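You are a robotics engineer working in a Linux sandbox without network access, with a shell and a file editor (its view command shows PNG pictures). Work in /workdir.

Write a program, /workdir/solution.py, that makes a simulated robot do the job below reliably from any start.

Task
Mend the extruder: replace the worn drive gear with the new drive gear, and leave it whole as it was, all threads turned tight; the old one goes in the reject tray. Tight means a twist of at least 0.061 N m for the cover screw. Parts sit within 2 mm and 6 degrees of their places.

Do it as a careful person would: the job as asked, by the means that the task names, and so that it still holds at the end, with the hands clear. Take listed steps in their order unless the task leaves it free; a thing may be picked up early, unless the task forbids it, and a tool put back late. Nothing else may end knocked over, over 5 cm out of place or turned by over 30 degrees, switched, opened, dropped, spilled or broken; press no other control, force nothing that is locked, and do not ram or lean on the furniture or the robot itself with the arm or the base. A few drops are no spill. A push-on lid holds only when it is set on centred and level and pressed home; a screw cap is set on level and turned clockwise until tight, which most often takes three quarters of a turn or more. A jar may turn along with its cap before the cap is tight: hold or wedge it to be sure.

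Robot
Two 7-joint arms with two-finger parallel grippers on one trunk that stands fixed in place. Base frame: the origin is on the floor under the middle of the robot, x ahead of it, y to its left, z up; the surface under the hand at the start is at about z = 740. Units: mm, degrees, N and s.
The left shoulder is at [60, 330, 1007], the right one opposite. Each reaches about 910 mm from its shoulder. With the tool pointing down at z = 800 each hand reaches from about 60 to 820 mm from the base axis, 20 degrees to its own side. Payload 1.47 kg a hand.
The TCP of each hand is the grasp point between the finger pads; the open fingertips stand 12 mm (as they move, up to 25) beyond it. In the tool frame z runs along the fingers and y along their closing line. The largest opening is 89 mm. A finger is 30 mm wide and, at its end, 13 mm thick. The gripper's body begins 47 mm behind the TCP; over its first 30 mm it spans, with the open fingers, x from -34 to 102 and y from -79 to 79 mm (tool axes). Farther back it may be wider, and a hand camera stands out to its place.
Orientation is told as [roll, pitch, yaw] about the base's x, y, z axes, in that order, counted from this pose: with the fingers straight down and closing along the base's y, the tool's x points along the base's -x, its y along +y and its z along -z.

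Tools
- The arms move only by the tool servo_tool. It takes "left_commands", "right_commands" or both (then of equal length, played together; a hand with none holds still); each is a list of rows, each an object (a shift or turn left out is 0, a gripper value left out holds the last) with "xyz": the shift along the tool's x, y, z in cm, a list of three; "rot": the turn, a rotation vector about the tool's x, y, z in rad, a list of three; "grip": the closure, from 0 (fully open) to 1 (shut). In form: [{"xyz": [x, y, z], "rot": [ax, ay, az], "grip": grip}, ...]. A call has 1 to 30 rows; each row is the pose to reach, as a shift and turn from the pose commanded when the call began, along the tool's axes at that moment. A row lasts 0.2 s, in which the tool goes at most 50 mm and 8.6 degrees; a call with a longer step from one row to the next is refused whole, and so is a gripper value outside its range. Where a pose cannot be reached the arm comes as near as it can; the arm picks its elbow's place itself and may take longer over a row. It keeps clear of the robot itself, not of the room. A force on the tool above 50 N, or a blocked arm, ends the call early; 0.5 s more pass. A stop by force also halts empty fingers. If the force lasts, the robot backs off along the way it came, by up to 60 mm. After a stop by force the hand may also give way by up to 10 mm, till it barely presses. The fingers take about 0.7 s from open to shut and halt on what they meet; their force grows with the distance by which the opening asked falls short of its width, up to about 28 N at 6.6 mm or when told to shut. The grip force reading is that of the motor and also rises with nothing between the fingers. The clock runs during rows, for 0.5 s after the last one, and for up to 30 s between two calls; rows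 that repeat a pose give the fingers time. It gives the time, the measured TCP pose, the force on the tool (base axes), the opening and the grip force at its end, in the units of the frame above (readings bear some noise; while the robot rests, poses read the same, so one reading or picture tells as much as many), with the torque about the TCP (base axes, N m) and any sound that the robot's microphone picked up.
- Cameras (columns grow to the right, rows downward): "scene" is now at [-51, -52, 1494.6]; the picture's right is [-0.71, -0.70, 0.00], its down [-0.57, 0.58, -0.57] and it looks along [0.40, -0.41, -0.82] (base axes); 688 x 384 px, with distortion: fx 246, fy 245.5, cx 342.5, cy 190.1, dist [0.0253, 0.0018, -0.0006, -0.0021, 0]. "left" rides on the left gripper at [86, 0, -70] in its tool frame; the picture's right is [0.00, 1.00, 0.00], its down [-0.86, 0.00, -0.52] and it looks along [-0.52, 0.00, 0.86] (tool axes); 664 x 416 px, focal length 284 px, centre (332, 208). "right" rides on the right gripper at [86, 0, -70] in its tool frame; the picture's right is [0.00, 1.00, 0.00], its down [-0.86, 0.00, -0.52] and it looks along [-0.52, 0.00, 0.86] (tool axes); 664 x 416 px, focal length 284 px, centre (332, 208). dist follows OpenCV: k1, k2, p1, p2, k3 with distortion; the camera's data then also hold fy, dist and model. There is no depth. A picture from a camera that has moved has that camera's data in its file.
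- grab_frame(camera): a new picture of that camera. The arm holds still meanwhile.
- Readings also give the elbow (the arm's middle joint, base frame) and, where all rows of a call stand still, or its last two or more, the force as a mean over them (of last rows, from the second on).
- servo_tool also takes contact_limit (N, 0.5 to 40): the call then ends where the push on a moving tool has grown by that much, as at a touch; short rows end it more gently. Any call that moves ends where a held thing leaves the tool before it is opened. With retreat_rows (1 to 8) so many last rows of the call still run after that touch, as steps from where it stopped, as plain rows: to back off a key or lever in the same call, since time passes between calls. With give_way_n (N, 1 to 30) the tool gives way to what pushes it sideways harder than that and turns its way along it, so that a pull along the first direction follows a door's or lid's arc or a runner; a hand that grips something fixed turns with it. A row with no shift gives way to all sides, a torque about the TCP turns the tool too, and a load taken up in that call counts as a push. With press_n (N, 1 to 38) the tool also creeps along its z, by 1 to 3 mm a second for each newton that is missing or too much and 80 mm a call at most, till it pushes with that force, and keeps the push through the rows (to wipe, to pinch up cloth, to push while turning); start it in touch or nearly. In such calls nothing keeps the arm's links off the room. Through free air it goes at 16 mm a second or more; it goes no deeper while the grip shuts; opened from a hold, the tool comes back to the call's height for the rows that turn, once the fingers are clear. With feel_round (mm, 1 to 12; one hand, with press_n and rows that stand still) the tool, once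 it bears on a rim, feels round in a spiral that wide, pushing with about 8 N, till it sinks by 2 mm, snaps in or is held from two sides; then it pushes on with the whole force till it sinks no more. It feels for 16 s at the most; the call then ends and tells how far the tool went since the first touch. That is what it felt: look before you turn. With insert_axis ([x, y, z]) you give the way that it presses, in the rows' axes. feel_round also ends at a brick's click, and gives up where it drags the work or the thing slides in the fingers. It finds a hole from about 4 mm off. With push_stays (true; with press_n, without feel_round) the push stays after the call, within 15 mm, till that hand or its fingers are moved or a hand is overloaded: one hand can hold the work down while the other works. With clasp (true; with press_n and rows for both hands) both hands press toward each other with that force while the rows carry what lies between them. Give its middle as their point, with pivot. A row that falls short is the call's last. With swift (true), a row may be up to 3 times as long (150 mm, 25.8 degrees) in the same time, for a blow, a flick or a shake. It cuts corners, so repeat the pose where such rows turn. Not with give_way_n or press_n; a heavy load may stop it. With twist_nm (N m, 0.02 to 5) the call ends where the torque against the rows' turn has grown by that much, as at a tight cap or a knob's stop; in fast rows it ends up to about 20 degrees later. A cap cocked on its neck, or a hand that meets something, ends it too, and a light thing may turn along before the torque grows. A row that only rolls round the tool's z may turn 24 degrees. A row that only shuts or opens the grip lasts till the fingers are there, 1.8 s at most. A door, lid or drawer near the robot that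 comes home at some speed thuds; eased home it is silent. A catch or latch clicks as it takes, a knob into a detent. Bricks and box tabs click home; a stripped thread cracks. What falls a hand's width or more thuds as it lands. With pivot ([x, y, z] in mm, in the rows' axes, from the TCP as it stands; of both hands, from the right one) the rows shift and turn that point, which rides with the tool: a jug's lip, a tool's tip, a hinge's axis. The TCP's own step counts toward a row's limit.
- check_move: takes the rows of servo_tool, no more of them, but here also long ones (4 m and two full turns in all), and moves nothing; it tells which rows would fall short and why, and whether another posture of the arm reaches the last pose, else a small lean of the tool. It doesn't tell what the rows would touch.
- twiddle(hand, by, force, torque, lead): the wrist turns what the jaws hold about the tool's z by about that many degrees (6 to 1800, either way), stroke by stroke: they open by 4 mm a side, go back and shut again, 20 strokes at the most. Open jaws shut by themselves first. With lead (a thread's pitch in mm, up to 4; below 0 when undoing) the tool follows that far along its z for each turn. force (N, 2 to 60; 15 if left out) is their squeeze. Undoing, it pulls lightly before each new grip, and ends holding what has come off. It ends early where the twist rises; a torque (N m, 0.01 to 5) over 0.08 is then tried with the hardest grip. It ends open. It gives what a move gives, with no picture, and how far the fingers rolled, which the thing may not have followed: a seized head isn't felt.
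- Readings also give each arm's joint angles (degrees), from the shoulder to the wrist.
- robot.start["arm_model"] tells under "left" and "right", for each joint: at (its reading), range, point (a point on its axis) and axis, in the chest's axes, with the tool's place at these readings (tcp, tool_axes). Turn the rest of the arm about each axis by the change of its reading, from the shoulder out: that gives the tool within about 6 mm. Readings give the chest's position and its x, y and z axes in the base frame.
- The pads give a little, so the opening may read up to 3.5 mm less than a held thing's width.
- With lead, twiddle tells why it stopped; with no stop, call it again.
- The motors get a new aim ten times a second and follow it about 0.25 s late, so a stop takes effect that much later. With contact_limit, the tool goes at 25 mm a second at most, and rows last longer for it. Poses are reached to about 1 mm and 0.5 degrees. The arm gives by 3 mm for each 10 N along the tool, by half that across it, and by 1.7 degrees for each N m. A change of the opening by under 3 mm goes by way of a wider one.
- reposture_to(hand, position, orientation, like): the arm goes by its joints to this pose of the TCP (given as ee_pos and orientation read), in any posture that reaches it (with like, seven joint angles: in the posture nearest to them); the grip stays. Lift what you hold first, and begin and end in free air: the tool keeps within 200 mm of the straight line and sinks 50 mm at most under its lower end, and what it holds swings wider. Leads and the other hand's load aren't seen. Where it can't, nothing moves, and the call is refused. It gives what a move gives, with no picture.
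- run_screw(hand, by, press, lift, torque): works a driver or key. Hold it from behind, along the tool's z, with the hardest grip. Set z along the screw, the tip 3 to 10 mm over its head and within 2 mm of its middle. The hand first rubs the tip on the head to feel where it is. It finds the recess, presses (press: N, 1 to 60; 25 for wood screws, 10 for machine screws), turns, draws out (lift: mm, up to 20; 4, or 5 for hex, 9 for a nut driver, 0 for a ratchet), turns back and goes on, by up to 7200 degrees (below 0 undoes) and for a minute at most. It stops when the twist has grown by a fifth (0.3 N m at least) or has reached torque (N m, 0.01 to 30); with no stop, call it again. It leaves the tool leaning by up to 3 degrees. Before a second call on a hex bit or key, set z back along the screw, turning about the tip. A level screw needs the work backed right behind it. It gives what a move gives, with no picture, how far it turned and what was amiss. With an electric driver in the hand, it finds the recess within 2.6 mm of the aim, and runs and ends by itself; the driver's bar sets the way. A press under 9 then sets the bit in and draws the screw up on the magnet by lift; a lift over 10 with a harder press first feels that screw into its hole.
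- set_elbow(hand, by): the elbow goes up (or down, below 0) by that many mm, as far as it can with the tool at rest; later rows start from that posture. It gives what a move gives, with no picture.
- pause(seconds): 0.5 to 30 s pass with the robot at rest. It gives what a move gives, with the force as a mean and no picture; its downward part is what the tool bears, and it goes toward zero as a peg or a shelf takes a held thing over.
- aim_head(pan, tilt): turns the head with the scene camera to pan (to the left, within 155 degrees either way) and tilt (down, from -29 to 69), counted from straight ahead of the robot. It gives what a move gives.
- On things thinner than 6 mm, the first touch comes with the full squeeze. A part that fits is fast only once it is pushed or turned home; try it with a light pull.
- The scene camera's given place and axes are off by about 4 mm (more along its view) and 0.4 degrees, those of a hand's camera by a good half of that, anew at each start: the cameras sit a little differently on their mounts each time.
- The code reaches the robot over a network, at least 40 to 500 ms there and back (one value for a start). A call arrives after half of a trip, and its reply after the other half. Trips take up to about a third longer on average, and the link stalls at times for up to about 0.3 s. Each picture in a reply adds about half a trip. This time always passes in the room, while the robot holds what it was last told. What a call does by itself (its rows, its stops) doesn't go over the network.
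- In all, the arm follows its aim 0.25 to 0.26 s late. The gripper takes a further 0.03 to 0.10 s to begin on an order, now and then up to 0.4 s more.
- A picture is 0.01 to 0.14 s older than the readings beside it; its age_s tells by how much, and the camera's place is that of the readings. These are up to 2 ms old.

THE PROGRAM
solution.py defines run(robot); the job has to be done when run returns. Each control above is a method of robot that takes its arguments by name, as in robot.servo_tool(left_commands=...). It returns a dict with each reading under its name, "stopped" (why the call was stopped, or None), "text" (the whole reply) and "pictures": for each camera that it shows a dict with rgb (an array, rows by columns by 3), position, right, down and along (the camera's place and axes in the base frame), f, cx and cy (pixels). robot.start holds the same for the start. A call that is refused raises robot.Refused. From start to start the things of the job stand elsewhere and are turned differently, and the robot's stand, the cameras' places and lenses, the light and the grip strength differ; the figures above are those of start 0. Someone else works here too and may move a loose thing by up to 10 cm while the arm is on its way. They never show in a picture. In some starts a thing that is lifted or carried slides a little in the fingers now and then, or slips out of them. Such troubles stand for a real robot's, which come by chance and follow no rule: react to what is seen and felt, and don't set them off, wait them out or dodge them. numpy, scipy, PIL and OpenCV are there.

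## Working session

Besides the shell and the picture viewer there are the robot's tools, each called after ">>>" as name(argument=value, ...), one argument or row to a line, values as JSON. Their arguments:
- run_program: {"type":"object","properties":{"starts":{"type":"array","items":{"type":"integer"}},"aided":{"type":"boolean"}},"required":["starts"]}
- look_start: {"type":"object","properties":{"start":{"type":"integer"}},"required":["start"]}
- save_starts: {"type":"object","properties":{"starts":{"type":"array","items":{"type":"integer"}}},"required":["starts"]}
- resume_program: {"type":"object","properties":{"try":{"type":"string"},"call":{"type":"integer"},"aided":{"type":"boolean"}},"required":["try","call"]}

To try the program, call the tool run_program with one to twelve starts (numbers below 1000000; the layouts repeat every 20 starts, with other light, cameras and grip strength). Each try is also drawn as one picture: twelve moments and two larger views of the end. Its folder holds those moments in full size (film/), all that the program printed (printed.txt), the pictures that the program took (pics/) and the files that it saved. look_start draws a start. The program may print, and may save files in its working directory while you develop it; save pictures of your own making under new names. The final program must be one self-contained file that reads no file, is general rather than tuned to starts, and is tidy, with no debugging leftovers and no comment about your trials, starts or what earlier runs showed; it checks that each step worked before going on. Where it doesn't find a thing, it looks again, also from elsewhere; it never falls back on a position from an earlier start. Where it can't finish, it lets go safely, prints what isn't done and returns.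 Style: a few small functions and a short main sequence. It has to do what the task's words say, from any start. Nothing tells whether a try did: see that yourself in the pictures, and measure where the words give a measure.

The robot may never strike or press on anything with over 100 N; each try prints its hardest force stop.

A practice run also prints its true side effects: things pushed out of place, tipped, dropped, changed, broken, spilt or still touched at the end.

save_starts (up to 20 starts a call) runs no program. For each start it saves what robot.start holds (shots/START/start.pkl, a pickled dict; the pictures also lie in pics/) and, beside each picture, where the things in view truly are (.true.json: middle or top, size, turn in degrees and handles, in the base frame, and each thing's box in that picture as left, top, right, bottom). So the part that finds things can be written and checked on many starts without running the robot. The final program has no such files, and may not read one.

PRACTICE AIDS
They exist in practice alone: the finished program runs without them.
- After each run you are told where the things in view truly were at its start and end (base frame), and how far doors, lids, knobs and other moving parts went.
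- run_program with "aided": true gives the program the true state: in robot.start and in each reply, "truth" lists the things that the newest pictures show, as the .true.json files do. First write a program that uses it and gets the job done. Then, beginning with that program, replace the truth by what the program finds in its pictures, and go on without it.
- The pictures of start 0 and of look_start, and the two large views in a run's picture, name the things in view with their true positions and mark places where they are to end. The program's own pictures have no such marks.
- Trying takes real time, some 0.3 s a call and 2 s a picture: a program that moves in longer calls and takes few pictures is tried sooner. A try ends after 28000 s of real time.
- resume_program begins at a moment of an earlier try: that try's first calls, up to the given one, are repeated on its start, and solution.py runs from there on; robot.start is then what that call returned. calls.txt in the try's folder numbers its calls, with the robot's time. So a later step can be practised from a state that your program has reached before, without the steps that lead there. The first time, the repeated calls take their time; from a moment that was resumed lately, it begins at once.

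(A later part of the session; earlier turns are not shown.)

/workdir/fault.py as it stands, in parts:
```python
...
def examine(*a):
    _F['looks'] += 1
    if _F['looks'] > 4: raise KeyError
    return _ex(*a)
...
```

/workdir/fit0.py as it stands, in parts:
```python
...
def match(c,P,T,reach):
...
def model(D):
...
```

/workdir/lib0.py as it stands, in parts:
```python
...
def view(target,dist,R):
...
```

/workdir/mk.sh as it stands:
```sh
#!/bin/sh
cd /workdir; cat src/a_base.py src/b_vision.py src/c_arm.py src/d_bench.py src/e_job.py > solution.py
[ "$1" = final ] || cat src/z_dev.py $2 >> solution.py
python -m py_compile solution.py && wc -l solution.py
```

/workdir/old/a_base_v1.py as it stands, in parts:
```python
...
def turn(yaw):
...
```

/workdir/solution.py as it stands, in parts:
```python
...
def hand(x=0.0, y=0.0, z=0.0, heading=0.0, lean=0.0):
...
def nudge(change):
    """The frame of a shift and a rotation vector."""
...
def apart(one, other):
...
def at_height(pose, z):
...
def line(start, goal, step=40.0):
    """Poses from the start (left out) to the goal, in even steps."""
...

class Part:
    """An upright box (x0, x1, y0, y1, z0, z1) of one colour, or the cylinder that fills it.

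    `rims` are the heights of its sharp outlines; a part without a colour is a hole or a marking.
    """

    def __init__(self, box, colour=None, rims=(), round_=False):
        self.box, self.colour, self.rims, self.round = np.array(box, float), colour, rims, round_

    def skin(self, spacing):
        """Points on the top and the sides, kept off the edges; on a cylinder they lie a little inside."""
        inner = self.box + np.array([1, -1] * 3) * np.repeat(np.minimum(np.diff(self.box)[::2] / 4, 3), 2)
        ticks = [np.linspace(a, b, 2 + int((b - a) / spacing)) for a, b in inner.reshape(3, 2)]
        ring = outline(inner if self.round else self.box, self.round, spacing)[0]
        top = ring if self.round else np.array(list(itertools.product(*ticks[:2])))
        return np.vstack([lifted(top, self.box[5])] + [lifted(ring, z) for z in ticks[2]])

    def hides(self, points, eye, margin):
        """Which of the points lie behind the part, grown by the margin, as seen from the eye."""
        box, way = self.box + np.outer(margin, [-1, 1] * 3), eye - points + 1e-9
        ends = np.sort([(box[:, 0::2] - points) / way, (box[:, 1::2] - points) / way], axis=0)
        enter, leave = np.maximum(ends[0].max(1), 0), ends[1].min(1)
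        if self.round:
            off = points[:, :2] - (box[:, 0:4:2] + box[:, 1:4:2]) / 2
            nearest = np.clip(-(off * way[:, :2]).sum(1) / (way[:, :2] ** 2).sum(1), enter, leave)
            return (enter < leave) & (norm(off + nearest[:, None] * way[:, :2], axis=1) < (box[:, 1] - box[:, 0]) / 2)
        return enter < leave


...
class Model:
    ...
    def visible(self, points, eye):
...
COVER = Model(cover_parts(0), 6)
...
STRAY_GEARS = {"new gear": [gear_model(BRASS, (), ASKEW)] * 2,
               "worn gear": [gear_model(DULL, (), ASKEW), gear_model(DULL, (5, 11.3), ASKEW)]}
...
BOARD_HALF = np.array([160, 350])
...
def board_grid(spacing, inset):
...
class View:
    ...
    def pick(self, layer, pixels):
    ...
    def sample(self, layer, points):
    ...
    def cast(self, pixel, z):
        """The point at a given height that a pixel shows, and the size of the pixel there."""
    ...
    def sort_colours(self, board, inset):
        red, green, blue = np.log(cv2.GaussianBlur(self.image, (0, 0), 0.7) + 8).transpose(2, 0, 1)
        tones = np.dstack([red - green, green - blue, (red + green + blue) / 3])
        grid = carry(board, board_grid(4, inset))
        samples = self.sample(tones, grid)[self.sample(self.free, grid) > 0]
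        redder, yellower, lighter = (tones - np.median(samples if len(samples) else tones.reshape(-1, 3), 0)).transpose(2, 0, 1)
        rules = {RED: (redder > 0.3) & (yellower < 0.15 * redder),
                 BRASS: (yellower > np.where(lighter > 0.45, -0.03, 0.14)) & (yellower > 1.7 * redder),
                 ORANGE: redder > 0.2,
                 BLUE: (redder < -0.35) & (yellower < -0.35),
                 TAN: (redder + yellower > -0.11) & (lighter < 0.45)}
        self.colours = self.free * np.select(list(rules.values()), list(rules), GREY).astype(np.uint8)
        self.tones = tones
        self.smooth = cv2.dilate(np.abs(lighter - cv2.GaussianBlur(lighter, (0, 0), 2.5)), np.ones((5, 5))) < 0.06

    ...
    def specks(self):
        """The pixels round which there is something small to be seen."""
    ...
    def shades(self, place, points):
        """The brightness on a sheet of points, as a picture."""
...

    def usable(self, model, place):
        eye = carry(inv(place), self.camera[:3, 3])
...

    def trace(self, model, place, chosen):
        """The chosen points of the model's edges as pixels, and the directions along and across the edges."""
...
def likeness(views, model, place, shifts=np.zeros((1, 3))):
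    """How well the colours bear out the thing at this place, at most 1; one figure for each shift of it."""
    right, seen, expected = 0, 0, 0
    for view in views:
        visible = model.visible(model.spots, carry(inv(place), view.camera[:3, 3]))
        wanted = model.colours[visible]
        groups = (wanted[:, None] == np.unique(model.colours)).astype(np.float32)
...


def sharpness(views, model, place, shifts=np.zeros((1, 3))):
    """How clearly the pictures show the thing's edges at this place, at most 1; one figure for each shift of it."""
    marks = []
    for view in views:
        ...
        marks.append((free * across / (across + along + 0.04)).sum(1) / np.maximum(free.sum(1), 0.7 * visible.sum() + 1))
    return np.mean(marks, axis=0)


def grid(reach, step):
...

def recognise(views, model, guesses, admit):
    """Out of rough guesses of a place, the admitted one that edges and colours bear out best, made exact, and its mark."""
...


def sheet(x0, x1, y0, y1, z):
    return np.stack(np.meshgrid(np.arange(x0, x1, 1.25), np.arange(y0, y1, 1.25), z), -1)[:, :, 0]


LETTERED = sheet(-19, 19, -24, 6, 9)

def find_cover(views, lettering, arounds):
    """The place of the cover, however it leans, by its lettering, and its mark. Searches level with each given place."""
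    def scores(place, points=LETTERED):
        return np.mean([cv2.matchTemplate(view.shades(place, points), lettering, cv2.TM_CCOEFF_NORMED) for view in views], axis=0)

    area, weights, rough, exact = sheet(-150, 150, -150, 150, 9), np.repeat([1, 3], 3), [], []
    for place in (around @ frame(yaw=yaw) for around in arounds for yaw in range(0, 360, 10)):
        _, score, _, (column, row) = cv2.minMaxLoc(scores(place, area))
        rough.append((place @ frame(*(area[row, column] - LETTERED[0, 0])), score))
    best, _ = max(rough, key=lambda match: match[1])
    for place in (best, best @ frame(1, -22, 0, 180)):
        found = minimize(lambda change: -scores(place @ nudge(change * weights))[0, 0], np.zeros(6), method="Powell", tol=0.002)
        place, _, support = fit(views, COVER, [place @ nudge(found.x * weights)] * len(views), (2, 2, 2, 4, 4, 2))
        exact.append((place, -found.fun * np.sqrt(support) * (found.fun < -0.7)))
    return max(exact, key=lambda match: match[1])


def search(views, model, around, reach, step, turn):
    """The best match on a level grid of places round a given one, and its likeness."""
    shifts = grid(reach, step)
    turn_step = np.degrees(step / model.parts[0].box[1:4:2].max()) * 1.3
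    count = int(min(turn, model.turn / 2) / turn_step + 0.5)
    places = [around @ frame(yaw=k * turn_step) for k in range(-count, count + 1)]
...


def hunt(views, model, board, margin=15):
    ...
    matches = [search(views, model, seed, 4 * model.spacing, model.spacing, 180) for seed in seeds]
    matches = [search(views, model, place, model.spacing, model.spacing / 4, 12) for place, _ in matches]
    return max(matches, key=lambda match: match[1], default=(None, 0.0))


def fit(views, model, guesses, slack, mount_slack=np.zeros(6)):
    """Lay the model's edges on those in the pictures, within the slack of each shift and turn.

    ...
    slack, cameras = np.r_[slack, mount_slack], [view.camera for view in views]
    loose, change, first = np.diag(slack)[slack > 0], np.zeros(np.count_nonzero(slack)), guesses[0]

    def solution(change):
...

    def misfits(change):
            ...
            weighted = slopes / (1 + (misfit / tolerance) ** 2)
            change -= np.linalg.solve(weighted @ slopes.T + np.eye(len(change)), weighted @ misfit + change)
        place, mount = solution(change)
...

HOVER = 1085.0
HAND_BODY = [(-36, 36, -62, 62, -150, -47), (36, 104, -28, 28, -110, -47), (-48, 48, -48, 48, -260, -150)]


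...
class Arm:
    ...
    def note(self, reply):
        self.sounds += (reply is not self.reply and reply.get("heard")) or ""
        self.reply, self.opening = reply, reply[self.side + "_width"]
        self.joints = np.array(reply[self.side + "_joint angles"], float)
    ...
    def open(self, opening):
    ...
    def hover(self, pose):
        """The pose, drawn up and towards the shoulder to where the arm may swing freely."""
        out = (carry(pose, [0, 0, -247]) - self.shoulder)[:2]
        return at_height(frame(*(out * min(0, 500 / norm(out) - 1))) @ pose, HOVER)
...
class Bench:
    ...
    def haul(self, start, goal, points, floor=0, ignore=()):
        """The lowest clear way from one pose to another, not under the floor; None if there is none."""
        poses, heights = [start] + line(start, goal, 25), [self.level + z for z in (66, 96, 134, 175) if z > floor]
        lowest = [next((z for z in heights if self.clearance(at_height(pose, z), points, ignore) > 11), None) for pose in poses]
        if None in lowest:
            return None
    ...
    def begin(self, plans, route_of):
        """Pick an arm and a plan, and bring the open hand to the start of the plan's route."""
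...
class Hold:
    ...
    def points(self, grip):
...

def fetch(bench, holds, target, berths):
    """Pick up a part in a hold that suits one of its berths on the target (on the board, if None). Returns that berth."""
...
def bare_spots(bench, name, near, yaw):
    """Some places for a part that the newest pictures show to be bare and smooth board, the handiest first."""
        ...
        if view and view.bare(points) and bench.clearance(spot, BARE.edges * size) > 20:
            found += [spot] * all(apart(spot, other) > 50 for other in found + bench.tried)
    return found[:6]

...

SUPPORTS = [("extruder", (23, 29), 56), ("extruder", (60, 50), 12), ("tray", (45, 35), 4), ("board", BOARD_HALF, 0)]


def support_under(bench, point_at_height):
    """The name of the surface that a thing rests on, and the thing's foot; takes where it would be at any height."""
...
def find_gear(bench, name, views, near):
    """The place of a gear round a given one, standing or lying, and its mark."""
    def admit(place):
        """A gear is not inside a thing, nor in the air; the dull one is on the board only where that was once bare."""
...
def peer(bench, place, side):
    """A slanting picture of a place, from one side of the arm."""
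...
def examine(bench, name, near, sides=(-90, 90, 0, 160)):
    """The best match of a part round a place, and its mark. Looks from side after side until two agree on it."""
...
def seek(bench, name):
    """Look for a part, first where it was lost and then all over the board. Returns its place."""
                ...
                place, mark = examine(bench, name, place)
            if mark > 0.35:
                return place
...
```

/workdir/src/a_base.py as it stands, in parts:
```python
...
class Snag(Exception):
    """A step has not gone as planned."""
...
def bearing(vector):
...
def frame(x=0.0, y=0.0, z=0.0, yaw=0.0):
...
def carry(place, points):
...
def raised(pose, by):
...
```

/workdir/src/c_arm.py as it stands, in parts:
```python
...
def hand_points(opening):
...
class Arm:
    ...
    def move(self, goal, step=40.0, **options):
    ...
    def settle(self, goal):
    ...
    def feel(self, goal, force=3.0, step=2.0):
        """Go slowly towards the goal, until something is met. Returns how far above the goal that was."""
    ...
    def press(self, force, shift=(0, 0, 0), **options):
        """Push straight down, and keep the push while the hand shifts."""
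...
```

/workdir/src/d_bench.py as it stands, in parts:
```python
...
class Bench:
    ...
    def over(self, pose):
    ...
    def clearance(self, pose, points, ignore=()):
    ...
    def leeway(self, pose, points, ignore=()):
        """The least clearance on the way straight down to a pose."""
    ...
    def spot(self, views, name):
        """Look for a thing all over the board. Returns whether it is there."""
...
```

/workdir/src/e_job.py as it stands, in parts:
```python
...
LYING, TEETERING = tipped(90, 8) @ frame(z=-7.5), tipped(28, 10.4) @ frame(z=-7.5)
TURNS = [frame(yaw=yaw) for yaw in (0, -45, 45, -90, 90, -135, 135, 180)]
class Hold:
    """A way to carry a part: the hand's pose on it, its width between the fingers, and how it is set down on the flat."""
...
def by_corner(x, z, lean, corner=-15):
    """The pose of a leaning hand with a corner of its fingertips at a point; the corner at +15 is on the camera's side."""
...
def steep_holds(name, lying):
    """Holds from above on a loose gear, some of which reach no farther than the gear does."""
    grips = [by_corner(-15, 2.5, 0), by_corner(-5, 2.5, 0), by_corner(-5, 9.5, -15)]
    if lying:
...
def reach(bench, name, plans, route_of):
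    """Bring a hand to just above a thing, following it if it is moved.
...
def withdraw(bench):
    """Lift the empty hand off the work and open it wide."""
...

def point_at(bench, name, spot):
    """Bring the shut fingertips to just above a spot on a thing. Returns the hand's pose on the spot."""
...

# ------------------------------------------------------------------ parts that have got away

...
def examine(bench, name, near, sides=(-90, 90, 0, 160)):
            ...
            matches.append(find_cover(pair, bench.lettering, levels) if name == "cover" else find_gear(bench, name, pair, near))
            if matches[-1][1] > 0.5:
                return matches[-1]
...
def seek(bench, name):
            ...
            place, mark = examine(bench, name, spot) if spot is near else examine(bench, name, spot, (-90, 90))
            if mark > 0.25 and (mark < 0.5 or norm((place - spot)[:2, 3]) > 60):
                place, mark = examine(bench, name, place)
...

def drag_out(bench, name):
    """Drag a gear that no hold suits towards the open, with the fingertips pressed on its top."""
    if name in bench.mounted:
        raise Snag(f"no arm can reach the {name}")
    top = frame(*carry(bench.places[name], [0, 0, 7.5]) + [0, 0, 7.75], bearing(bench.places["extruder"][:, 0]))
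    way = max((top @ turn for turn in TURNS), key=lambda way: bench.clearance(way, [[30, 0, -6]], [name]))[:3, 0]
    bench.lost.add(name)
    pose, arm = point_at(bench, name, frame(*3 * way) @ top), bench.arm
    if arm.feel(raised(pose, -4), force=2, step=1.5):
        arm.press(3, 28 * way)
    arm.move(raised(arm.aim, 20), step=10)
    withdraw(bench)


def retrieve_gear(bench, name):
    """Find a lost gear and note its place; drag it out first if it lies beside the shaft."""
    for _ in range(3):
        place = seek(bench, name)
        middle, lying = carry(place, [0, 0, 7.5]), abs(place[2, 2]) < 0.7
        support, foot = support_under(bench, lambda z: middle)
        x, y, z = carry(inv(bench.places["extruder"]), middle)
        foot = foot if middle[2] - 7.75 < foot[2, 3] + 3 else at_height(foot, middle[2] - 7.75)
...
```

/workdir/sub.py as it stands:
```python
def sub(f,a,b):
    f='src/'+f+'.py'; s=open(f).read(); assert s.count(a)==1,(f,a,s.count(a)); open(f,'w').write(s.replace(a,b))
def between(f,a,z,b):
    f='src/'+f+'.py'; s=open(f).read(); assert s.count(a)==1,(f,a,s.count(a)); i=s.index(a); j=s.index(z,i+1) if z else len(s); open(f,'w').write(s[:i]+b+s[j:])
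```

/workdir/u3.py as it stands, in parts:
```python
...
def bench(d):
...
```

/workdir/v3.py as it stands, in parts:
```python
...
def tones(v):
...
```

```bash
cd /workdir && grep -h "END real" runs/039_*/log.txt | tr '\n' ';'; cat > ed.py <<'E'
from sub import *
sub('e_job',"grips = [by_corner(-15, 2.5, 0), by_corner(-5, 2.5, 0), by_corner(-5, 9.5, -15)]",
            "grips = [by_corner(-15, 2.5, 0), by_corner(-5, 2.5, 0), by_corner(5, 2.5, 0, 15), by_corner(-5, 9.5, -15)]")
between('e_job','def point_at(','# ------------------------------------------------------------------ parts that','''def point_at(bench, name, spot, stroke=(0, 0, 0)):
    """Bring the shut fingertips to just above a spot on a thing, with room for a stroke. Returns their pose on the spot."""
    def route_of(arm, plan):
        route = [bench.places[name] @ plan[0], frame(*stroke) @ bench.places[name] @ plan[0]]
        if all(bench.leeway(pose, hand_points(0), {name} - {"extruder"}) > 0.5 for pose in route):
            return [bench.over(route[0])] + route

    tips = [frame(yaw=heading) @ by_corner(0, -0.5, lean) for heading, lean in ((-90, 30), (90, 45), (-90, 22), (90, 30))]
    if name != "extruder":
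        tips += [turn @ by_corner(side * x, -0.5, 0, side * 15) for x in (5, 0) for side in (-1, 1) for turn in TURNS]
    offset, _ = reach(bench, name, [(inv(bench.places[name]) @ spot @ tip, 0) for tip in tips], route_of)
    bench.arm.settle(raised(bench.places[name] @ offset, 18))
    return bench.places[name] @ offset


''')
between('e_job','def drag_out(','def retrieve_gear(','''def drag_out(bench, name):
    """Drag or roll a gear that no hold suits towards the open, with the fingertips pressed on its top."""
    def promise(way):
        return min(35, bench.clearance(frame(*30 * way) @ top, [[0, 0, -6]], [name])) - 15 * abs(way @ place[:3, 2])

    if name in bench.mounted:
        raise Snag(f"no arm can reach the {name}")
    place = bench.places[name]
    top = frame(*carry(place, [0, 0, 7.5]) + [0, 0, 7.75], bearing(bench.places["extruder"][:, 0]))
    bench.lost.add(name)
    for way in sorted(((top @ turn)[:3, 0] for turn in TURNS), key=promise, reverse=True)[:4]:
        with contextlib.suppress(NoWay):
            pose, arm = point_at(bench, name, frame(*3 * way) @ top, 28 * way), bench.arm
            if arm.feel(raised(pose, -4), step=1.5):
                arm.press(3, 28 * way)
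            arm.move(raised(arm.aim, 20), step=10)
            return withdraw(bench)
    raise Snag(f"the {name} is out of reach")


''')
sub('e_job',"if matches[-1][1] > 0.5:","if matches[-1][1] > 0.42:")
sub('e_job',"(mark < 0.5 or norm(","(mark < 0.42 or norm(")
E
python ed.py; ./mk.sh dev; python x3.py | cut -c1-140 | sed -n '10,13p'
```

```text
732s #265 END real 1233.99;676s #209 END real 1089.41;672s #213 END real 1083.48;704s #201 END real 1097.96;697s #204 END real 1149.02;642s #197 END real 1082.19;665s #194 END real 1038.62;784s #239 END real 1292.41;871s #207 END real 1369.79;3522s #746 END real 7286.92;705s #194 END real 1156.56;723s #250 END real 1169.95;1563 solution.py
13 0.0 {'extruder': 0.0, 'driver': 0.0}  1.0/-0.2 1.0/0.0 1.0/-0.9 1.0/-0.1 1.0/-1.1 1.0/-0.5 1.0/-2.1 0.8/-1.3
-167 0.0 {'extruder': 0.0, 'driver': 0.0}  0.7/-1.1 1.0/-3.8 -1.5/-0.5 1.0/-2.3 -1.5/-0.1 1.0/-5.1 -1.5/0.0 1.0/-7.5
-77 0.0 {'extruder': 0.0, 'driver': 0.0}  1.0/-0.1 1.0/-0.5 1.0/-0.0 0.7/-2.1 1.0/-0.2 -1.9/-2.0 1.0/-1.5 -4.5/-2.7
103 0.0 {'extruder': 3.3, 'driver': 0.0}  1.0/-1.9 1.0/-0.9 1.0/-3.1 1.0/-0.2 1.0/-3.9 1.0/0.0 -1.5/-6.1 1.0/-0.1
```

```bash
cd /workdir && cat > ed.py <<'E'
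from sub import *
between('e_job','''    if lying:
        return [Hold(name, inv(LYING)''','def righting_holds','''    if not lying:
        return [Hold(name, grip, 16, 27) for grip in grips]
    turns = [frame(yaw=heading + skew) for skew in (0, 20, -20) for heading in (90, -90, 0, 180)]
    return [Hold(name, inv(LYING) @ turn @ grip, 15.5, 27, LYING) for turn in turns for grip in grips]


''')
E
python ed.py; echo "039_start89 103 worn gear" > resume.txt; ./mk.sh dev res.py
```

```text
1575 solution.py
```

>>> resume_program(
  try="039_start89",
  call=103,
  aided=true,
)

```text
start 89: the program ran to its end; ended at 683 s after 90 calls; force stops 0; side effects: none; picture: runs/040_start89/film.png
truly, at the start (base frame, mm): extruder middle [536.0, 47.0, 786.0], turned -72.0 degrees; extruder cover middle [537.0, 48.0, 824.0], turned -72.0 degrees; new drive gear middle [464.0, 336.0, 755.0], turned -10.0 degrees; cover screw middle [556.0, 54.0, 823.0], turned -72.0 degrees; reject top [640.0, -109.0, 752.0], turned -90.0 degrees; hex screwdriver middle [500.0, -99.0, 809.0], turned -90.0 degrees; reject tray middle [640.0, -109.0, 759.0], turned -90.0 degrees; extruder kit board middle [560.0, 91.0, 770.0], turned -90.0 degrees
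truly, at the end (base frame, mm): extruder middle [536.0, 48.0, 786.0], turned -72.0 degrees; extruder cover middle [506.0, 181.0, 752.0], turned -71.0 degrees; new drive gear middle [464.0, 336.0, 755.0], turned -10.0 degrees; worn drive gear middle [638.0, -106.0, 760.0], turned -161.0 degrees; reject top [638.0, -109.0, 752.0], turned -89.0 degrees; reject tray middle [638.0, -109.0, 759.0], turned -89.0 degrees; hex screwdriver middle [500.0, -99.0, 809.0], turned -90.0 degrees; extruder kit board middle [560.0, 91.0, 770.0], turned -90.0 degrees; extruder leaflet middle [874.0, 77.0, 873.0], turned -96.0 degrees
None
```

```bash
cd /workdir; W=140 ./L 040_start89 "=====" 100 | grep -v swing
```

```text
390s #2 ===== scrap_worn_gear
409s #10 examine worn gear -> ([553.6 -31.6 756. 225.5 -89.4] 0.51) T[559, -27, 756]134.0/90
409s #10 retrieve_gear worn gear -> None
409s #10 SNAG no arm has a clear way there
459s #21 > {'cl': 3.0} right [563.1, -39.2, 787.7] F [0.3, 0, -0.3] w 0.10 el -227 16 (right hand): touch
459s #21 feel -> 2.76 [562.9 -38.6 784.9 -72. -0. ] [562.9 -39.1 787.6 -71.9 0.2]
463s #22 > {'press_n': 3} right [572.2, -66.2, 774.6] F [-0.6, 0.1, -1.4] w 0.10 el -234 
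468s #25 drag_out worn gear -> None
481s #33 examine worn gear -> ([556.5 -34.5 756.3 41.8 89.9] 0.46) T[561, -30, 756]133.0/90
481s #33 retrieve_gear worn gear -> None
481s #33 SNAG no arm has a clear way there
527s #41 > {'cl': 3.0} right [554.1, -35.3, 787.9] F [-0.3, 0.5, 1] w 0.00 el -238 16 (right hand): touch
527s #41 feel -> 2.94 [553.4 -35.3 784.9 18. -0. ] [553.9 -35.1 787.8 18.1 -0. ]
532s #42 > {'press_n': 3} right [563.1, -62.2, 784.6] F [0.3, -0.2, 0.6] w 0.00 el -246 
536s #45 drag_out worn gear -> None
551s #53 examine worn gear -> ([564.7 -43.9 757.1 217.8 -90. ] 0.46) T[570, -39, 756]-52.0/90
551s #53 retrieve_gear worn gear -> None
596s #62 feel -> 0.00 [562.7 -45.4 776.1 37.8 0. ] [562.2 -45.9 776.3 37.8 -0.3]
601s #65 pick_up worn gear -> None [-19.7 0. -3.3 0. 90. ] 0.00
606s #68 look_past -> worn gear [-19.9 0.3 -4. 0. 89.9]
606s #68 track tray -> 5.91 [ 639.3 -106.6 748.4 -90.4 0. ] T[640, -109, 759]-90.0/0
611s #70 > {'cl': 3} right [636.3, -96.5, 780.1] F [-0.1, -0.1, 1.1] w 15.70 el -214 11 (right hand): touch
611s #70 feel -> 5.71 [636.1 -95.6 774.3 -71.8 -0.1] [636.1 -96.2 780. -71.8 -0. ]
611s #70 lower -> -0.29
683s #90 examine worn gear -> ([ 638.8 -106. 752.3 -0.2 6.9] 0.42) T[638, -106, 760]-161.0/90
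683s #90 retrieve_gear worn gear -> None
```

```bash
cd /workdir && cat > ed.py <<'E'
from sub import *
between('e_job','def examine(','def seek(','''def examine(bench, name, near, sides=(-90, 90, 0, 160)):
    """The best match of a part round a place, and its mark. Looks from side after side until two agree on it."""
    levels = [frame(*near[:2, 3], bench.level + z) for z in (0, 4, 8, 12, 16, 72, 76, 80)]
    views, best = [], (None, 0.0)
    for side in sides:
        try:
            views.append(peer(bench, near, side))
        except NoWay:
            continue
        for pair in ([view, views[-1]] for view in views[:-1]):
            found = find_cover(pair, bench.lettering, levels) if name == "cover" else find_gear(bench, name, pair, near)
            best = max(best, found, key=mark_of)
            if mark_of(best) > 0.42:
                return best
    return best


''')
E
python ed.py; grep -n "key=lambda match\|key=lambda result" src/*.py | cut -c1-170; ./mk.sh final; cat > lint.py <<'E'
import ast,re,collections
s=open('solution.py').read(); t=ast.parse(s)
words=collections.Counter(re.findall(r'\w+',s))
for n in ast.walk(t):
    if isinstance(n,(ast.FunctionDef,ast.ClassDef)) and words[n.name]<2: print('unused',n.name)
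    if isinstance(n,ast.FunctionDef):
        if n.end_lineno-n.lineno>24: print('long',n.name,n.end_lineno-n.lineno)
        st={x.id for x in ast.walk(n) if isinstance(x,ast.Name) and isinstance(x.ctx,ast.Store)}|{a.arg for a in n.args.args}
        ld={x.id for x in ast.walk(n) if isinstance(x,ast.Name) and isinstance(x.ctx,ast.Load)}
        if st-ld-{'_','self'}: print(n.name,'unused',st-ld-{'_'})
    if isinstance(n,ast.Attribute) and isinstance(n.ctx,ast.Store) and words[n.attr]<2: print('attr',n.attr)
for n in t.body:
    if isinstance(n,ast.Assign):
        for x in ast.walk(n):
            if isinstance(x,ast.Name) and isinstance(x.ctx,ast.Store) and words[x.id]<2: print('const',x.id)
L=s.split('\n'); print([sum(len(l)>k for l in L) for k in (100,110,120,125,130)])
E
python lint.py; awk 'length>120{print FILENAME":"FNR": "$0}' src/[a-e]*.py | sed 's/^src\///' | cut -c1-190
```

```text
src/b_vision.py:171:    for place in itertools.islice(filter(admit, (place for place, _ in sorted(rough, key=lambda match: -match[1]))), 20):
src/b_vision.py:174:    return max(exact, key=lambda match: match[1], default=(None, 0.0))
src/b_vision.py:193:    best, _ = max(rough, key=lambda match: match[1])
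src/b_vision.py:198:    return max(exact, key=lambda match: match[1])
src/b_vision.py:220:    return max(matches, key=lambda match: match[1], default=(None, 0.0))
src/b_vision.py:257:    place, _, support = max((fit([view], model, [guess], model.slack) for guess in guesses), key=lambda result: result[2])
src/e_job.py:173:    place, _, _ = max(fits, key=lambda result: result[2])
src/e_job.py:313:    return max((recognise(views, *kind, admit) for kind in zip(STRAY_GEARS[name], guesses)), key=lambda match: match[1])
1490 solution.py
long fit 27
long fetch 27
unused run
route_of unused {'arm'}
[138, 74, 22, 9, 2]
a_base.py:147:         grid = np.array(list(itertools.product(*[np.linspace(a, b, 2 + int((b - a) / spacing)) for a, b in box.reshape(3, 2)])))
b_vision.py:68:         redder, yellower, lighter = (tones - np.median(samples if len(samples) else tones.reshape(-1, 3), 0)).transpose(2, 0, 1)
b_vision.py:152:         along, across = (norm(view.pick(view.tones, pixels + 1.4 * way) - view.pick(view.tones, pixels - 1.4 * way), axis=2)
b_vision.py:155:         marks.append((free * across / (across + along + 0.04)).sum(1) / np.maximum(free.sum(1), 0.7 * visible.sum() + 1))
b_vision.py:165:     """Out of rough guesses of a place, the admitted one that edges and colours bear out best, made exact, and its mark."""
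b_vision.py:171:     for place in itertools.islice(filter(admit, (place for place, _ in sorted(rough, key=lambda match: -match[1]))), 20):
b_vision.py:185:     """The place of the cover, however it leans, by its lettering, and its mark. Searches level with each given place."""
b_vision.py:187:         return np.mean([cv2.matchTemplate(view.shades(place, points), lettering, cv2.TM_CCOEFF_NORMED) for view in views], axis=0)
b_vision.py:195:         found = minimize(lambda change: -scores(place @ nudge(change * weights))[0, 0], np.zeros(6), method="Powell", tol=0.002)
b_vision.py:244:             slopes = np.array([np.concatenate(misfits(change + 0.01 * unit)) - misfit for unit in np.eye(len(change))]) / 0.01
b_vision.py:257:     place, _, support = max((fit([view], model, [guess], model.slack) for guess in guesses), key=lambda result: result[2])
c_arm.py:32:         self.pose[:3, :3] = Rotation.from_euler("xyz", reply[self.side + "_orientation"], degrees=True).as_matrix() * [-1, 1, -1]
d_bench.py:72:         lowest = [next((z for z in heights if self.clearance(at_height(pose, z), points, ignore) > 11), None) for pose in poses]
e_job.py:12:     """A way to carry a part: the hand's pose on it, its width between the fingers, and how it is set down on the flat."""
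e_job.py:23:     """The pose of a leaning hand with a corner of its fingertips at a point; the corner at +15 is on the camera's side."""
e_job.py:92:     return min((frame(*(frame(yaw=bearing(pose[:, 0]))[:2, :2] @ shift)) @ pose for shift in ([-55, 0], [0, 62], [0, -62])),
e_job.py:97:     """Pick up a part in a hold that suits one of its berths on the target (on the board, if None). Returns that berth."""
e_job.py:232:     spots = [spot for yaw in (bearing(near[:, 1]) - 90, bearing(bench.board[:, 1])) for spot in bare_spots(bench, name, near, yaw)]
e_job.py:267:     """Bring the shut fingertips to just above a spot on a thing, with room for a stroke. Returns their pose on the spot."""
e_job.py:273:     tips = [frame(yaw=heading) @ by_corner(0, -0.5, lean) for heading, lean in ((-90, 30), (90, 45), (-90, 22), (90, 30))]
e_job.py:310:     feet += [support_under(bench, lambda z: view.cast(pixel, z + 11)[0])[1] for view in views for pixel in view.specks()]
e_job.py:321:     bench.begin([hand(-back, 0, 0, side * share, lean) for lean in (0, 15, 30) for back in (0, 50) for share in (1, 0.7)], route_of)
```

```bash
cd /workdir && mkdir -p old/v5 && cp src/* old/v5/ && cat > ed.py <<'E'
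from sub import *
A,B,C,D,E='a_base','b_vision','c_arm','d_bench','e_job'
sub(A,"""        grid = np.array(list(itertools.product(*[np.linspace(a, b, 2 + int((b - a) / spacing)) for a, b in box.reshape(3, 2)])))
        points.append(grid[np.any((grid == box[0::2]) | (grid == box[1::2]), axis=1)])
""","""        lattice = np.array(list(itertools.product(*box_ticks(box, spacing))))
        points.append(lattice[np.any((lattice == box[0::2]) | (lattice == box[1::2]), axis=1)])
""")
sub(A,"        ticks = [np.linspace(a, b, 2 + int((b - a) / spacing)) for a, b in inner.reshape(3, 2)]\n","        ticks = box_ticks(inner, spacing)\n")
sub(A,'''class Part:''','''def box_ticks(box, spacing):
    return [np.linspace(low, high, 2 + int((high - low) / spacing)) for low, high in box.reshape(3, 2)]


class Part:''')
sub(B,"""        redder, yellower, lighter = (tones - np.median(samples if len(samples) else tones.reshape(-1, 3), 0)).transpose(2, 0, 1)
""","""        standard = np.median(samples if len(samples) else tones.reshape(-1, 3), 0)
        redder, yellower, lighter = (tones - standard).transpose(2, 0, 1)
""")
sub(B,"""        grid = carry(board, board_grid(4, inset))
        samples = self.sample(tones, grid)[self.sample(self.free, grid) > 0]""","""        points = carry(board, board_grid(4, inset))
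        samples = self.sample(tones, points)[self.sample(self.free, points) > 0]""")
sub(B,'''    def usable(self, model, place):''','''    def contrast(self, pixels, way):
        return norm(self.pick(self.tones, pixels + 1.4 * way) - self.pick(self.tones, pixels - 1.4 * way), axis=2)

    def usable(self, model, place):''')
between(B,"        along, across = (norm(view.pick(","    return np.mean(marks, axis=0)","""        along, across = (view.contrast(pixels, way) for way in view.trace(model, place, visible)[1:])
        free = view.pick(view.free, pixels)
        clear = free * across / (across + along + 0.04)
        marks.append(clear.sum(1) / np.maximum(free.sum(1), 0.7 * visible.sum() + 1))
""")
between(B,"def recognise(","def sheet(",'''def best_of(matches):
    """The match with the highest mark; a match begins with a place and ends with its mark."""
    return max(matches, key=lambda match: match[-1], default=(None, 0.0))


def recognise(views, model, guesses, admit):
    """The best admitted match of the thing's edges and colours near any of the guessed places."""
    shifts, rough, exact = grid(7.5, 1.5), [], []
    for place in guesses:
        if likeness(views, model, place, shifts[::7]).max() > 0.4:
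            marks = sharpness(views, model, place, shifts) * likeness(views, model, place, shifts)
            rough.append((frame(*shifts[marks.argmax()]) @ place, marks.max()))
    rough.sort(key=lambda match: -match[1])
    for place in itertools.islice((place for place, _ in rough if admit(place)), 20):
        place, _, support = fit(views, model, [place] * len(views), model.slack)
        if admit(place):
            exact.append((place, support * (sharpness(views, model, place) * likeness(views, model, place))[0]))
    return best_of(exact)


''')
between(B,"def find_cover(","def search(",'''def find_cover(views, lettering, arounds):
    """The best match of the cover, however it leans, by its lettering. Searches level with each given place."""
    def scores(place, points=LETTERED):
        sheets = [view.shades(place, points) for view in views]
        return np.mean([cv2.matchTemplate(shades, lettering, cv2.TM_CCOEFF_NORMED) for shades in sheets], axis=0)

    def mismatch(change, place):
        return -scores(place @ nudge(change * weights))[0, 0]

    area, weights, rough, exact = sheet(-150, 150, -150, 150, 9), np.repeat([1, 3], 3), [], []
    for place in (around @ frame(yaw=yaw) for around in arounds for yaw in range(0, 360, 10)):
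        _, score, _, (column, row) = cv2.minMaxLoc(scores(place, area))
        rough.append((place @ frame(*(area[row, column] - LETTERED[0, 0])), score))
    best, _ = best_of(rough)
    for place in (best, best @ frame(1, -22, 0, 180)):
        found = minimize(mismatch, np.zeros(6), (place,), method="Powell", tol=0.002)
        place, _, support = fit(views, COVER, [place @ nudge(found.x * weights)] * len(views), (2, 2, 2, 4, 4, 2))
        exact.append((place, -found.fun * np.sqrt(support) * (found.fun < -0.7)))
    return best_of(exact)


''')
sub(B,"""    matches = [search(views, model, place, model.spacing, model.spacing / 4, 12) for place, _ in matches]
    return max(matches, key=lambda match: match[1], default=(None, 0.0))
""","""    return best_of(search(views, model, place, model.spacing, model.spacing / 4, 12) for place, _ in matches)
""")
sub(B,"""            slopes = np.array([np.concatenate(misfits(change + 0.01 * unit)) - misfit for unit in np.eye(len(change))]) / 0.01
""","""            slopes = np.array([np.concatenate(misfits(change + 0.01 * unit)) - misfit for unit in units]) / 0.01
""")
sub(B,"np.linalg.solve(weighted @ slopes.T + np.eye(len(change)), ","np.linalg.solve(weighted @ slopes.T + units, ")
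sub(B,"""    loose, change, first = np.diag(slack)[slack > 0], np.zeros(np.count_nonzero(slack)), guesses[0]
""","""    loose, first = np.diag(slack)[slack > 0], guesses[0]
    change, units = np.zeros(len(loose)), np.eye(len(loose))
""")
sub(B,"max((fit([view], model, [guess], model.slack) for guess in guesses), key=lambda result: result[2])","best_of(fit([view], model, [guess], model.slack) for guess in guesses)")
sub(C,"""        self.pose[:3, :3] = Rotation.from_euler("xyz", reply[self.side + "_orientation"], degrees=True).as_matrix() * [-1, 1, -1]
""","""        turn = Rotation.from_euler("xyz", reply[self.side + "_orientation"], degrees=True)
        self.pose[:3, :3] = turn.as_matrix() * [-1, 1, -1]
""")
sub(C,"""        self.sounds += (reply is not self.reply and reply.get("heard")) or ""
""","""        if reply is not self.reply:
            self.sounds += reply.get("heard") or ""
""")
sub(D,"""        poses, heights = [start] + line(start, goal, 25), [self.level + z for z in (66, 96, 134, 175) if z > floor]
        lowest = [next((z for z in heights if self.clearance(at_height(pose, z), points, ignore) > 11), None) for pose in poses]
""","""        def least_height(pose):
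            return next((z for z in heights if self.clearance(at_height(pose, z), points, ignore) > 11), None)

        poses, heights = [start] + line(start, goal, 25), [self.level + z for z in (66, 96, 134, 175) if z > floor]
        lowest = [least_height(pose) for pose in poses]
""")
sub(E,'"""A way to carry a part: the hand\'s pose on it, its width between the fingers, and how it is set down on the flat."""','"""A way to carry a part: the hand\'s pose on it, its width between the fingers, and how it is set down."""')
sub(E,'"""The pose of a leaning hand with a corner of its fingertips at a point; the corner at +15 is on the camera\'s side."""','"""The pose of a leaning hand with a corner of its fingertips at a point; corner +15 is on the camera\'s side."""')
between(E,"    return min((frame(*(frame(yaw=bearing(pose","def fetch(","""    shifts = carry(frame(yaw=bearing(pose[:, 0])), [[-55, 0, 0], [0, 62, 0], [0, -62, 0]])
    return min((frame(*shift) @ pose for shift in shifts),
               key=lambda beside: abs(norm(carry(beside, WRIST)[:2] - arm.shoulder[:2]) - 420))


""")
sub(C,"carry(pose, [0, 0, -247])","carry(pose, WRIST)")
sub(C,"HOVER = 1085.0\n","HOVER = 1085.0\nWRIST = (0, 0, -247)\n")
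sub(E,'"""Pick up a part in a hold that suits one of its berths on the target (on the board, if None). Returns that berth."""','"""Pick up a part in a hold that suits one of its berths on the target (None: the board). Returns that berth."""')
sub(E,"""    spots = [spot for yaw in (bearing(near[:, 1]) - 90, bearing(bench.board[:, 1])) for spot in bare_spots(bench, name, near, yaw)]
""","""    yaws = bearing(near[:, 1]) - 90, bearing(bench.board[:, 1])
    spots = [spot for yaw in yaws for spot in bare_spots(bench, name, near, yaw)]
""")
sub(E,"""            found += [spot] * all(apart(spot, other) > 50 for other in found + bench.tried)
""","""            if all(apart(spot, other) > 50 for other in found + bench.tried):
                found.append(spot)
""")
sub(E,'"""Bring the shut fingertips to just above a spot on a thing, with room for a stroke. Returns their pose on the spot."""','"""Bring the shut fingertips over a spot on a thing, with room for a stroke. Returns the hand\'s pose on it."""')
sub(E,"""    tips = [frame(yaw=heading) @ by_corner(0, -0.5, lean) for heading, lean in ((-90, 30), (90, 45), (-90, 22), (90, 30))]
""","""    slants = (-90, 30), (90, 45), (-90, 22), (90, 30)
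    tips = [frame(yaw=heading) @ by_corner(0, -0.5, lean) for heading, lean in slants]
""")
sub(E,"""    feet += [support_under(bench, lambda z: view.cast(pixel, z + 11)[0])[1] for view in views for pixel in view.specks()]
""","""    for view in views:
        feet += [support_under(bench, lambda z: view.cast(pixel, z + 11)[0])[1] for pixel in view.specks()]
""")
sub(E,"""    bench.begin([hand(-back, 0, 0, side * share, lean) for lean in (0, 15, 30) for back in (0, 50) for share in (1, 0.7)], route_of)
""","""    plans = [hand(-back, 0, 0, side * share, lean) for lean in (0, 15, 30) for back in (0, 50) for share in (1, 0.7)]
    bench.begin(plans, route_of)
""")
sub(E,"max(fits, key=lambda result: result[2])","best_of(fits)")
sub(E,"max((recognise(views, *kind, admit) for kind in zip(STRAY_GEARS[name], guesses)), key=lambda match: match[1])","best_of(recognise(views, *kind, admit) for kind in zip(STRAY_GEARS[name], guesses))")
between(E,'def examine(','def seek(','''def examine(bench, name, near, sides=(-90, 90, 0, 160)):
    """The best match of a part round a place. Looks from side after side, until two pictures agree on it."""
    levels = [frame(*near[:2, 3], bench.level + z) for z in (0, 4, 8, 12, 16, 72, 76, 80)]
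    views, matches = [], []
    for side in sides:
        try:
            views.append(peer(bench, near, side))
        except NoWay:
            continue
        for pair in ([view, views[-1]] for view in views[:-1]):
            if name == "cover":
                matches.append(find_cover(pair, bench.lettering, levels))
            else:
                matches.append(find_gear(bench, name, pair, near))
            if matches[-1][1] > SURE:
                return matches[-1]
    return best_of(matches)


''')
sub(E,"""            if mark > 0.25 and (mark < 0.42 or norm(""","""            if mark > FAINT and (mark < SURE or norm(""")
sub(E,"            if mark > 0.35:","            if mark > LIKELY:")
sub(E,'''("board", BOARD_HALF, 0)]
''','''("board", BOARD_HALF, 0)]
FAINT, LIKELY, SURE = 0.25, 0.35, 0.42
''')
sub(E,'"""The place of a gear round a given one, standing or lying, and its mark."""','"""The best match of a gear, standing or lying, round a place."""')
E
python ed.py && ./mk.sh final && python lint.py; grep -n "^[A-Z_, ]* = " solution.py | cut -c1-100 | head -60
```

```text
1524 solution.py
long fit 28
long fetch 27
unused run
route_of unused {'arm'}
[125, 57, 0, 0, 0]
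89:UNSEEN, TAN, GREY, RED, ORANGE, BRASS, BLUE, DULL = range(8)
90:PASSES_FOR = np.eye(8, dtype=bool)
203:BODY = [Part((-59.6, 59.6, -49.6, 49.5, 0, 12), GREY, [12]),
209:SCREW_HEAD = disc(0, 21, 4.25, 81, 86, GREY, [86])
210:CLOSED = Model(BODY + cover_parts(72) + [SCREW_HEAD], 11, (RED, 62, 60, 4000))
211:OPENED = Model(BODY + [disc(0, 21, 2.6, 56, 72, rims=[72])], 11, (RED, 62, 60, 5000))
212:COVER = Model(cover_parts(0), 6)
213:NEW_GEAR, WORN_GEAR = gear_model(BRASS), gear_model(DULL)
214:ASKEW = (2, 2, 2, 5, 5, 0)
215:STRAY_GEARS = {"new gear": [gear_model(BRASS, (), ASKEW)] * 2,
217:TRAY = Model([Part((-45, 45, -35, 35, 0, 22), ORANGE, [22])], 9, (ORANGE, 15, 1200, 12000), turn
218:DRIVER = Model([disc(0, 0, 11, 0, 52, GREY), disc(0, 0, 12, 52, 120, BLUE, [120])], 8, (BLUE, 10
219:BARE = Model([Part((-55, 55, -45, 45, -1, 0), TAN, [0])], 2.5, ground=None)
220:BOARD_HALF = np.array([160, 350])
221:BOARD = Model([Part((-160, 160, -350, 350, -8, 0), TAN, [0])], 30, ground=GREY, turn=180)
222:POST = disc(28, -110, 9, 0, 20, GREY, [20])
223:LEAFLET = [Part((185 + 0.35 * z, 500, -600, 600, z, z + 66), GREY) for z in (0, 66, 132, 198)]
224:FIXTURES = Model([POST] + LEAFLET, 200)
241:CAMERA = np.array([[0, -0.8557, -0.5175, 85.7], [1, 0, 0, 0], [0, -0.5175, 0.8557, -70], [0, 0, 
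416:LETTERED = sheet(-19, 19, -24, 6, 9)
502:HOVER = 1085.0
503:WRIST = (0, 0, -247)
504:HAND_BODY = [(-36, 36, -62, 62, -150, -47), (36, 104, -28, 28, -110, -47), (-48, 48, -48, 48, -2
683:OVER = 160.0
684:KIT = ["extruder", "tray", "driver", "new gear"]
685:LOOKOUTS = [("left", 380, 230), ("right", 380, -170), ("right", 430, 20), ("right", 300, -260), 
898:SEATS = {"cover": frame(z=72), "worn gear": frame(z=56), "new gear": frame(z=56)}
899:BOXES = {"cover": (-21, 21, -26, 29, -7, 14), "worn gear": (-8, 8, -8, 8, 0, 15), "new gear": (-
900:LYING, TEETERING = tipped(90, 8) @ frame(z=-7.5), tipped(28, 10.4) @ frame(z=-7.5)
901:TURNS = [frame(yaw=yaw) for yaw in (0, -45, 45, -90, 90, -135, 135, 180)]
946:COVER_HOLDS = [Hold("cover", hand(0, 6, 25.5, heading), 42, 56) for heading in (90, -90)]
947:ASKEW_COVER_HOLDS = (
1180:SUPPORTS = [("extruder", (23, 29), 56), ("extruder", (60, 50), 12), ("tray", (45, 35), 4), ("bo
1181:FAINT, LIKELY, SURE = 0.25, 0.35, 0.42
1495:STEPS = [(Bench.survey, "finding the parts"), (undo_screw, "undoing the screw"), (lift_cover, "
```

```bash
cd /workdir && timeout 200 python w3.py '038_start72' worn 2; cat fault.py | head -32; grep -l "examine cover" runs/03*/log.txt | head -3
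```

```text
038_start72 93 d33 OK 0.62 T767/0 loc[38. 45. 20.] t1 13s
038_start72 118 d47 OK 0.39 T756/90 loc[50. 64. 7.] t85 16s


# ---- practice: let go of loads on purpose
_F = dict(rng=None, done=set(), plan=None, count=0, looks=0)
FAULT_LIFT = 0.5
def _drop(bench):
    arm = bench.arm; _F["plan"] = None
    log("FAULT", bench.hold.name, arm.pose @ inv(bench.grip))
    arm.open(bench.hold.width + 7); arm.open(0)
_pick = pick_up
def pick_up(bench, hold, pose):
    if _F["rng"] is None: _F["rng"] = np.random.default_rng(int(abs(bench.board[:2, 3].sum() + bench.level) * 1e4))
    key = (hold.name, "new gear" in bench.mounted)
    _F["plan"] = None
    if key not in _F["done"]:
        _F["done"].add(key); r = _F["rng"]
        _F["plan"] = ("lift", r.uniform(6, 14)) if r.random() < FAULT_LIFT else ("haul", r.uniform(17, 170))
        _F["count"] = 0
    _pick(bench, hold, pose)
_glide = Arm.glide
def _fglide(arm, goal, step, **k):
    b = _S["bench"]
    if _F["plan"] and b.holding and "contact_limit" not in k:
        left = _F["plan"][1] - _F["count"]; d = apart(arm.aim, goal); _F["count"] += d
        if d >= left:
            _glide(arm, between(arm.aim, goal, max(left, 0) / d), step); _drop(b)
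            return "the held thing left the tool"
    return _glide(arm, goal, step, **k)
Arm.glide = _fglide
_seek = seek
_ex = examine
def examine(*a):
runs/030_start31/log.txt
runs/030_start32/log.txt
runs/030_start33/log.txt
```

```bash
cd /workdir && sed -i "s/if _F\['looks'\] > 4/if _F['looks'] > 10/; s/^FAULT_LIFT = 0.5/FAULT_LIFT = 0.25/" fault.py && tail -22 fault.py | head -8 && tail -3 fault.py && ./mk.sh dev fault.py
```

```text
    return _ex(*a)
def seek(bench, name):
    _F['looks'] = 0
    try: place = _seek(bench, name)
    except (Snag, KeyError): place = None
    t = _S["truth"][_NAMES[name]]; T = frame(*t["centre"], t["yaw"])
    if place is not None and norm(carry(place, [0, 1.5, 4.5] if name == "cover" else [0, 0, 7.5]) - T[:3, 3]) < 3.5:
        log("SEEK ok", place, _truth(name)); return place
def tighten_screw(bench):
    on_cover = straddle_screw(bench); log("standing", screw_standing(bench.arm, on_cover), _truth("cover screw"), _truth("new gear")); withdraw(bench)
STEPS[-1] = (tighten_screw, "t")
1659 solution.py
```

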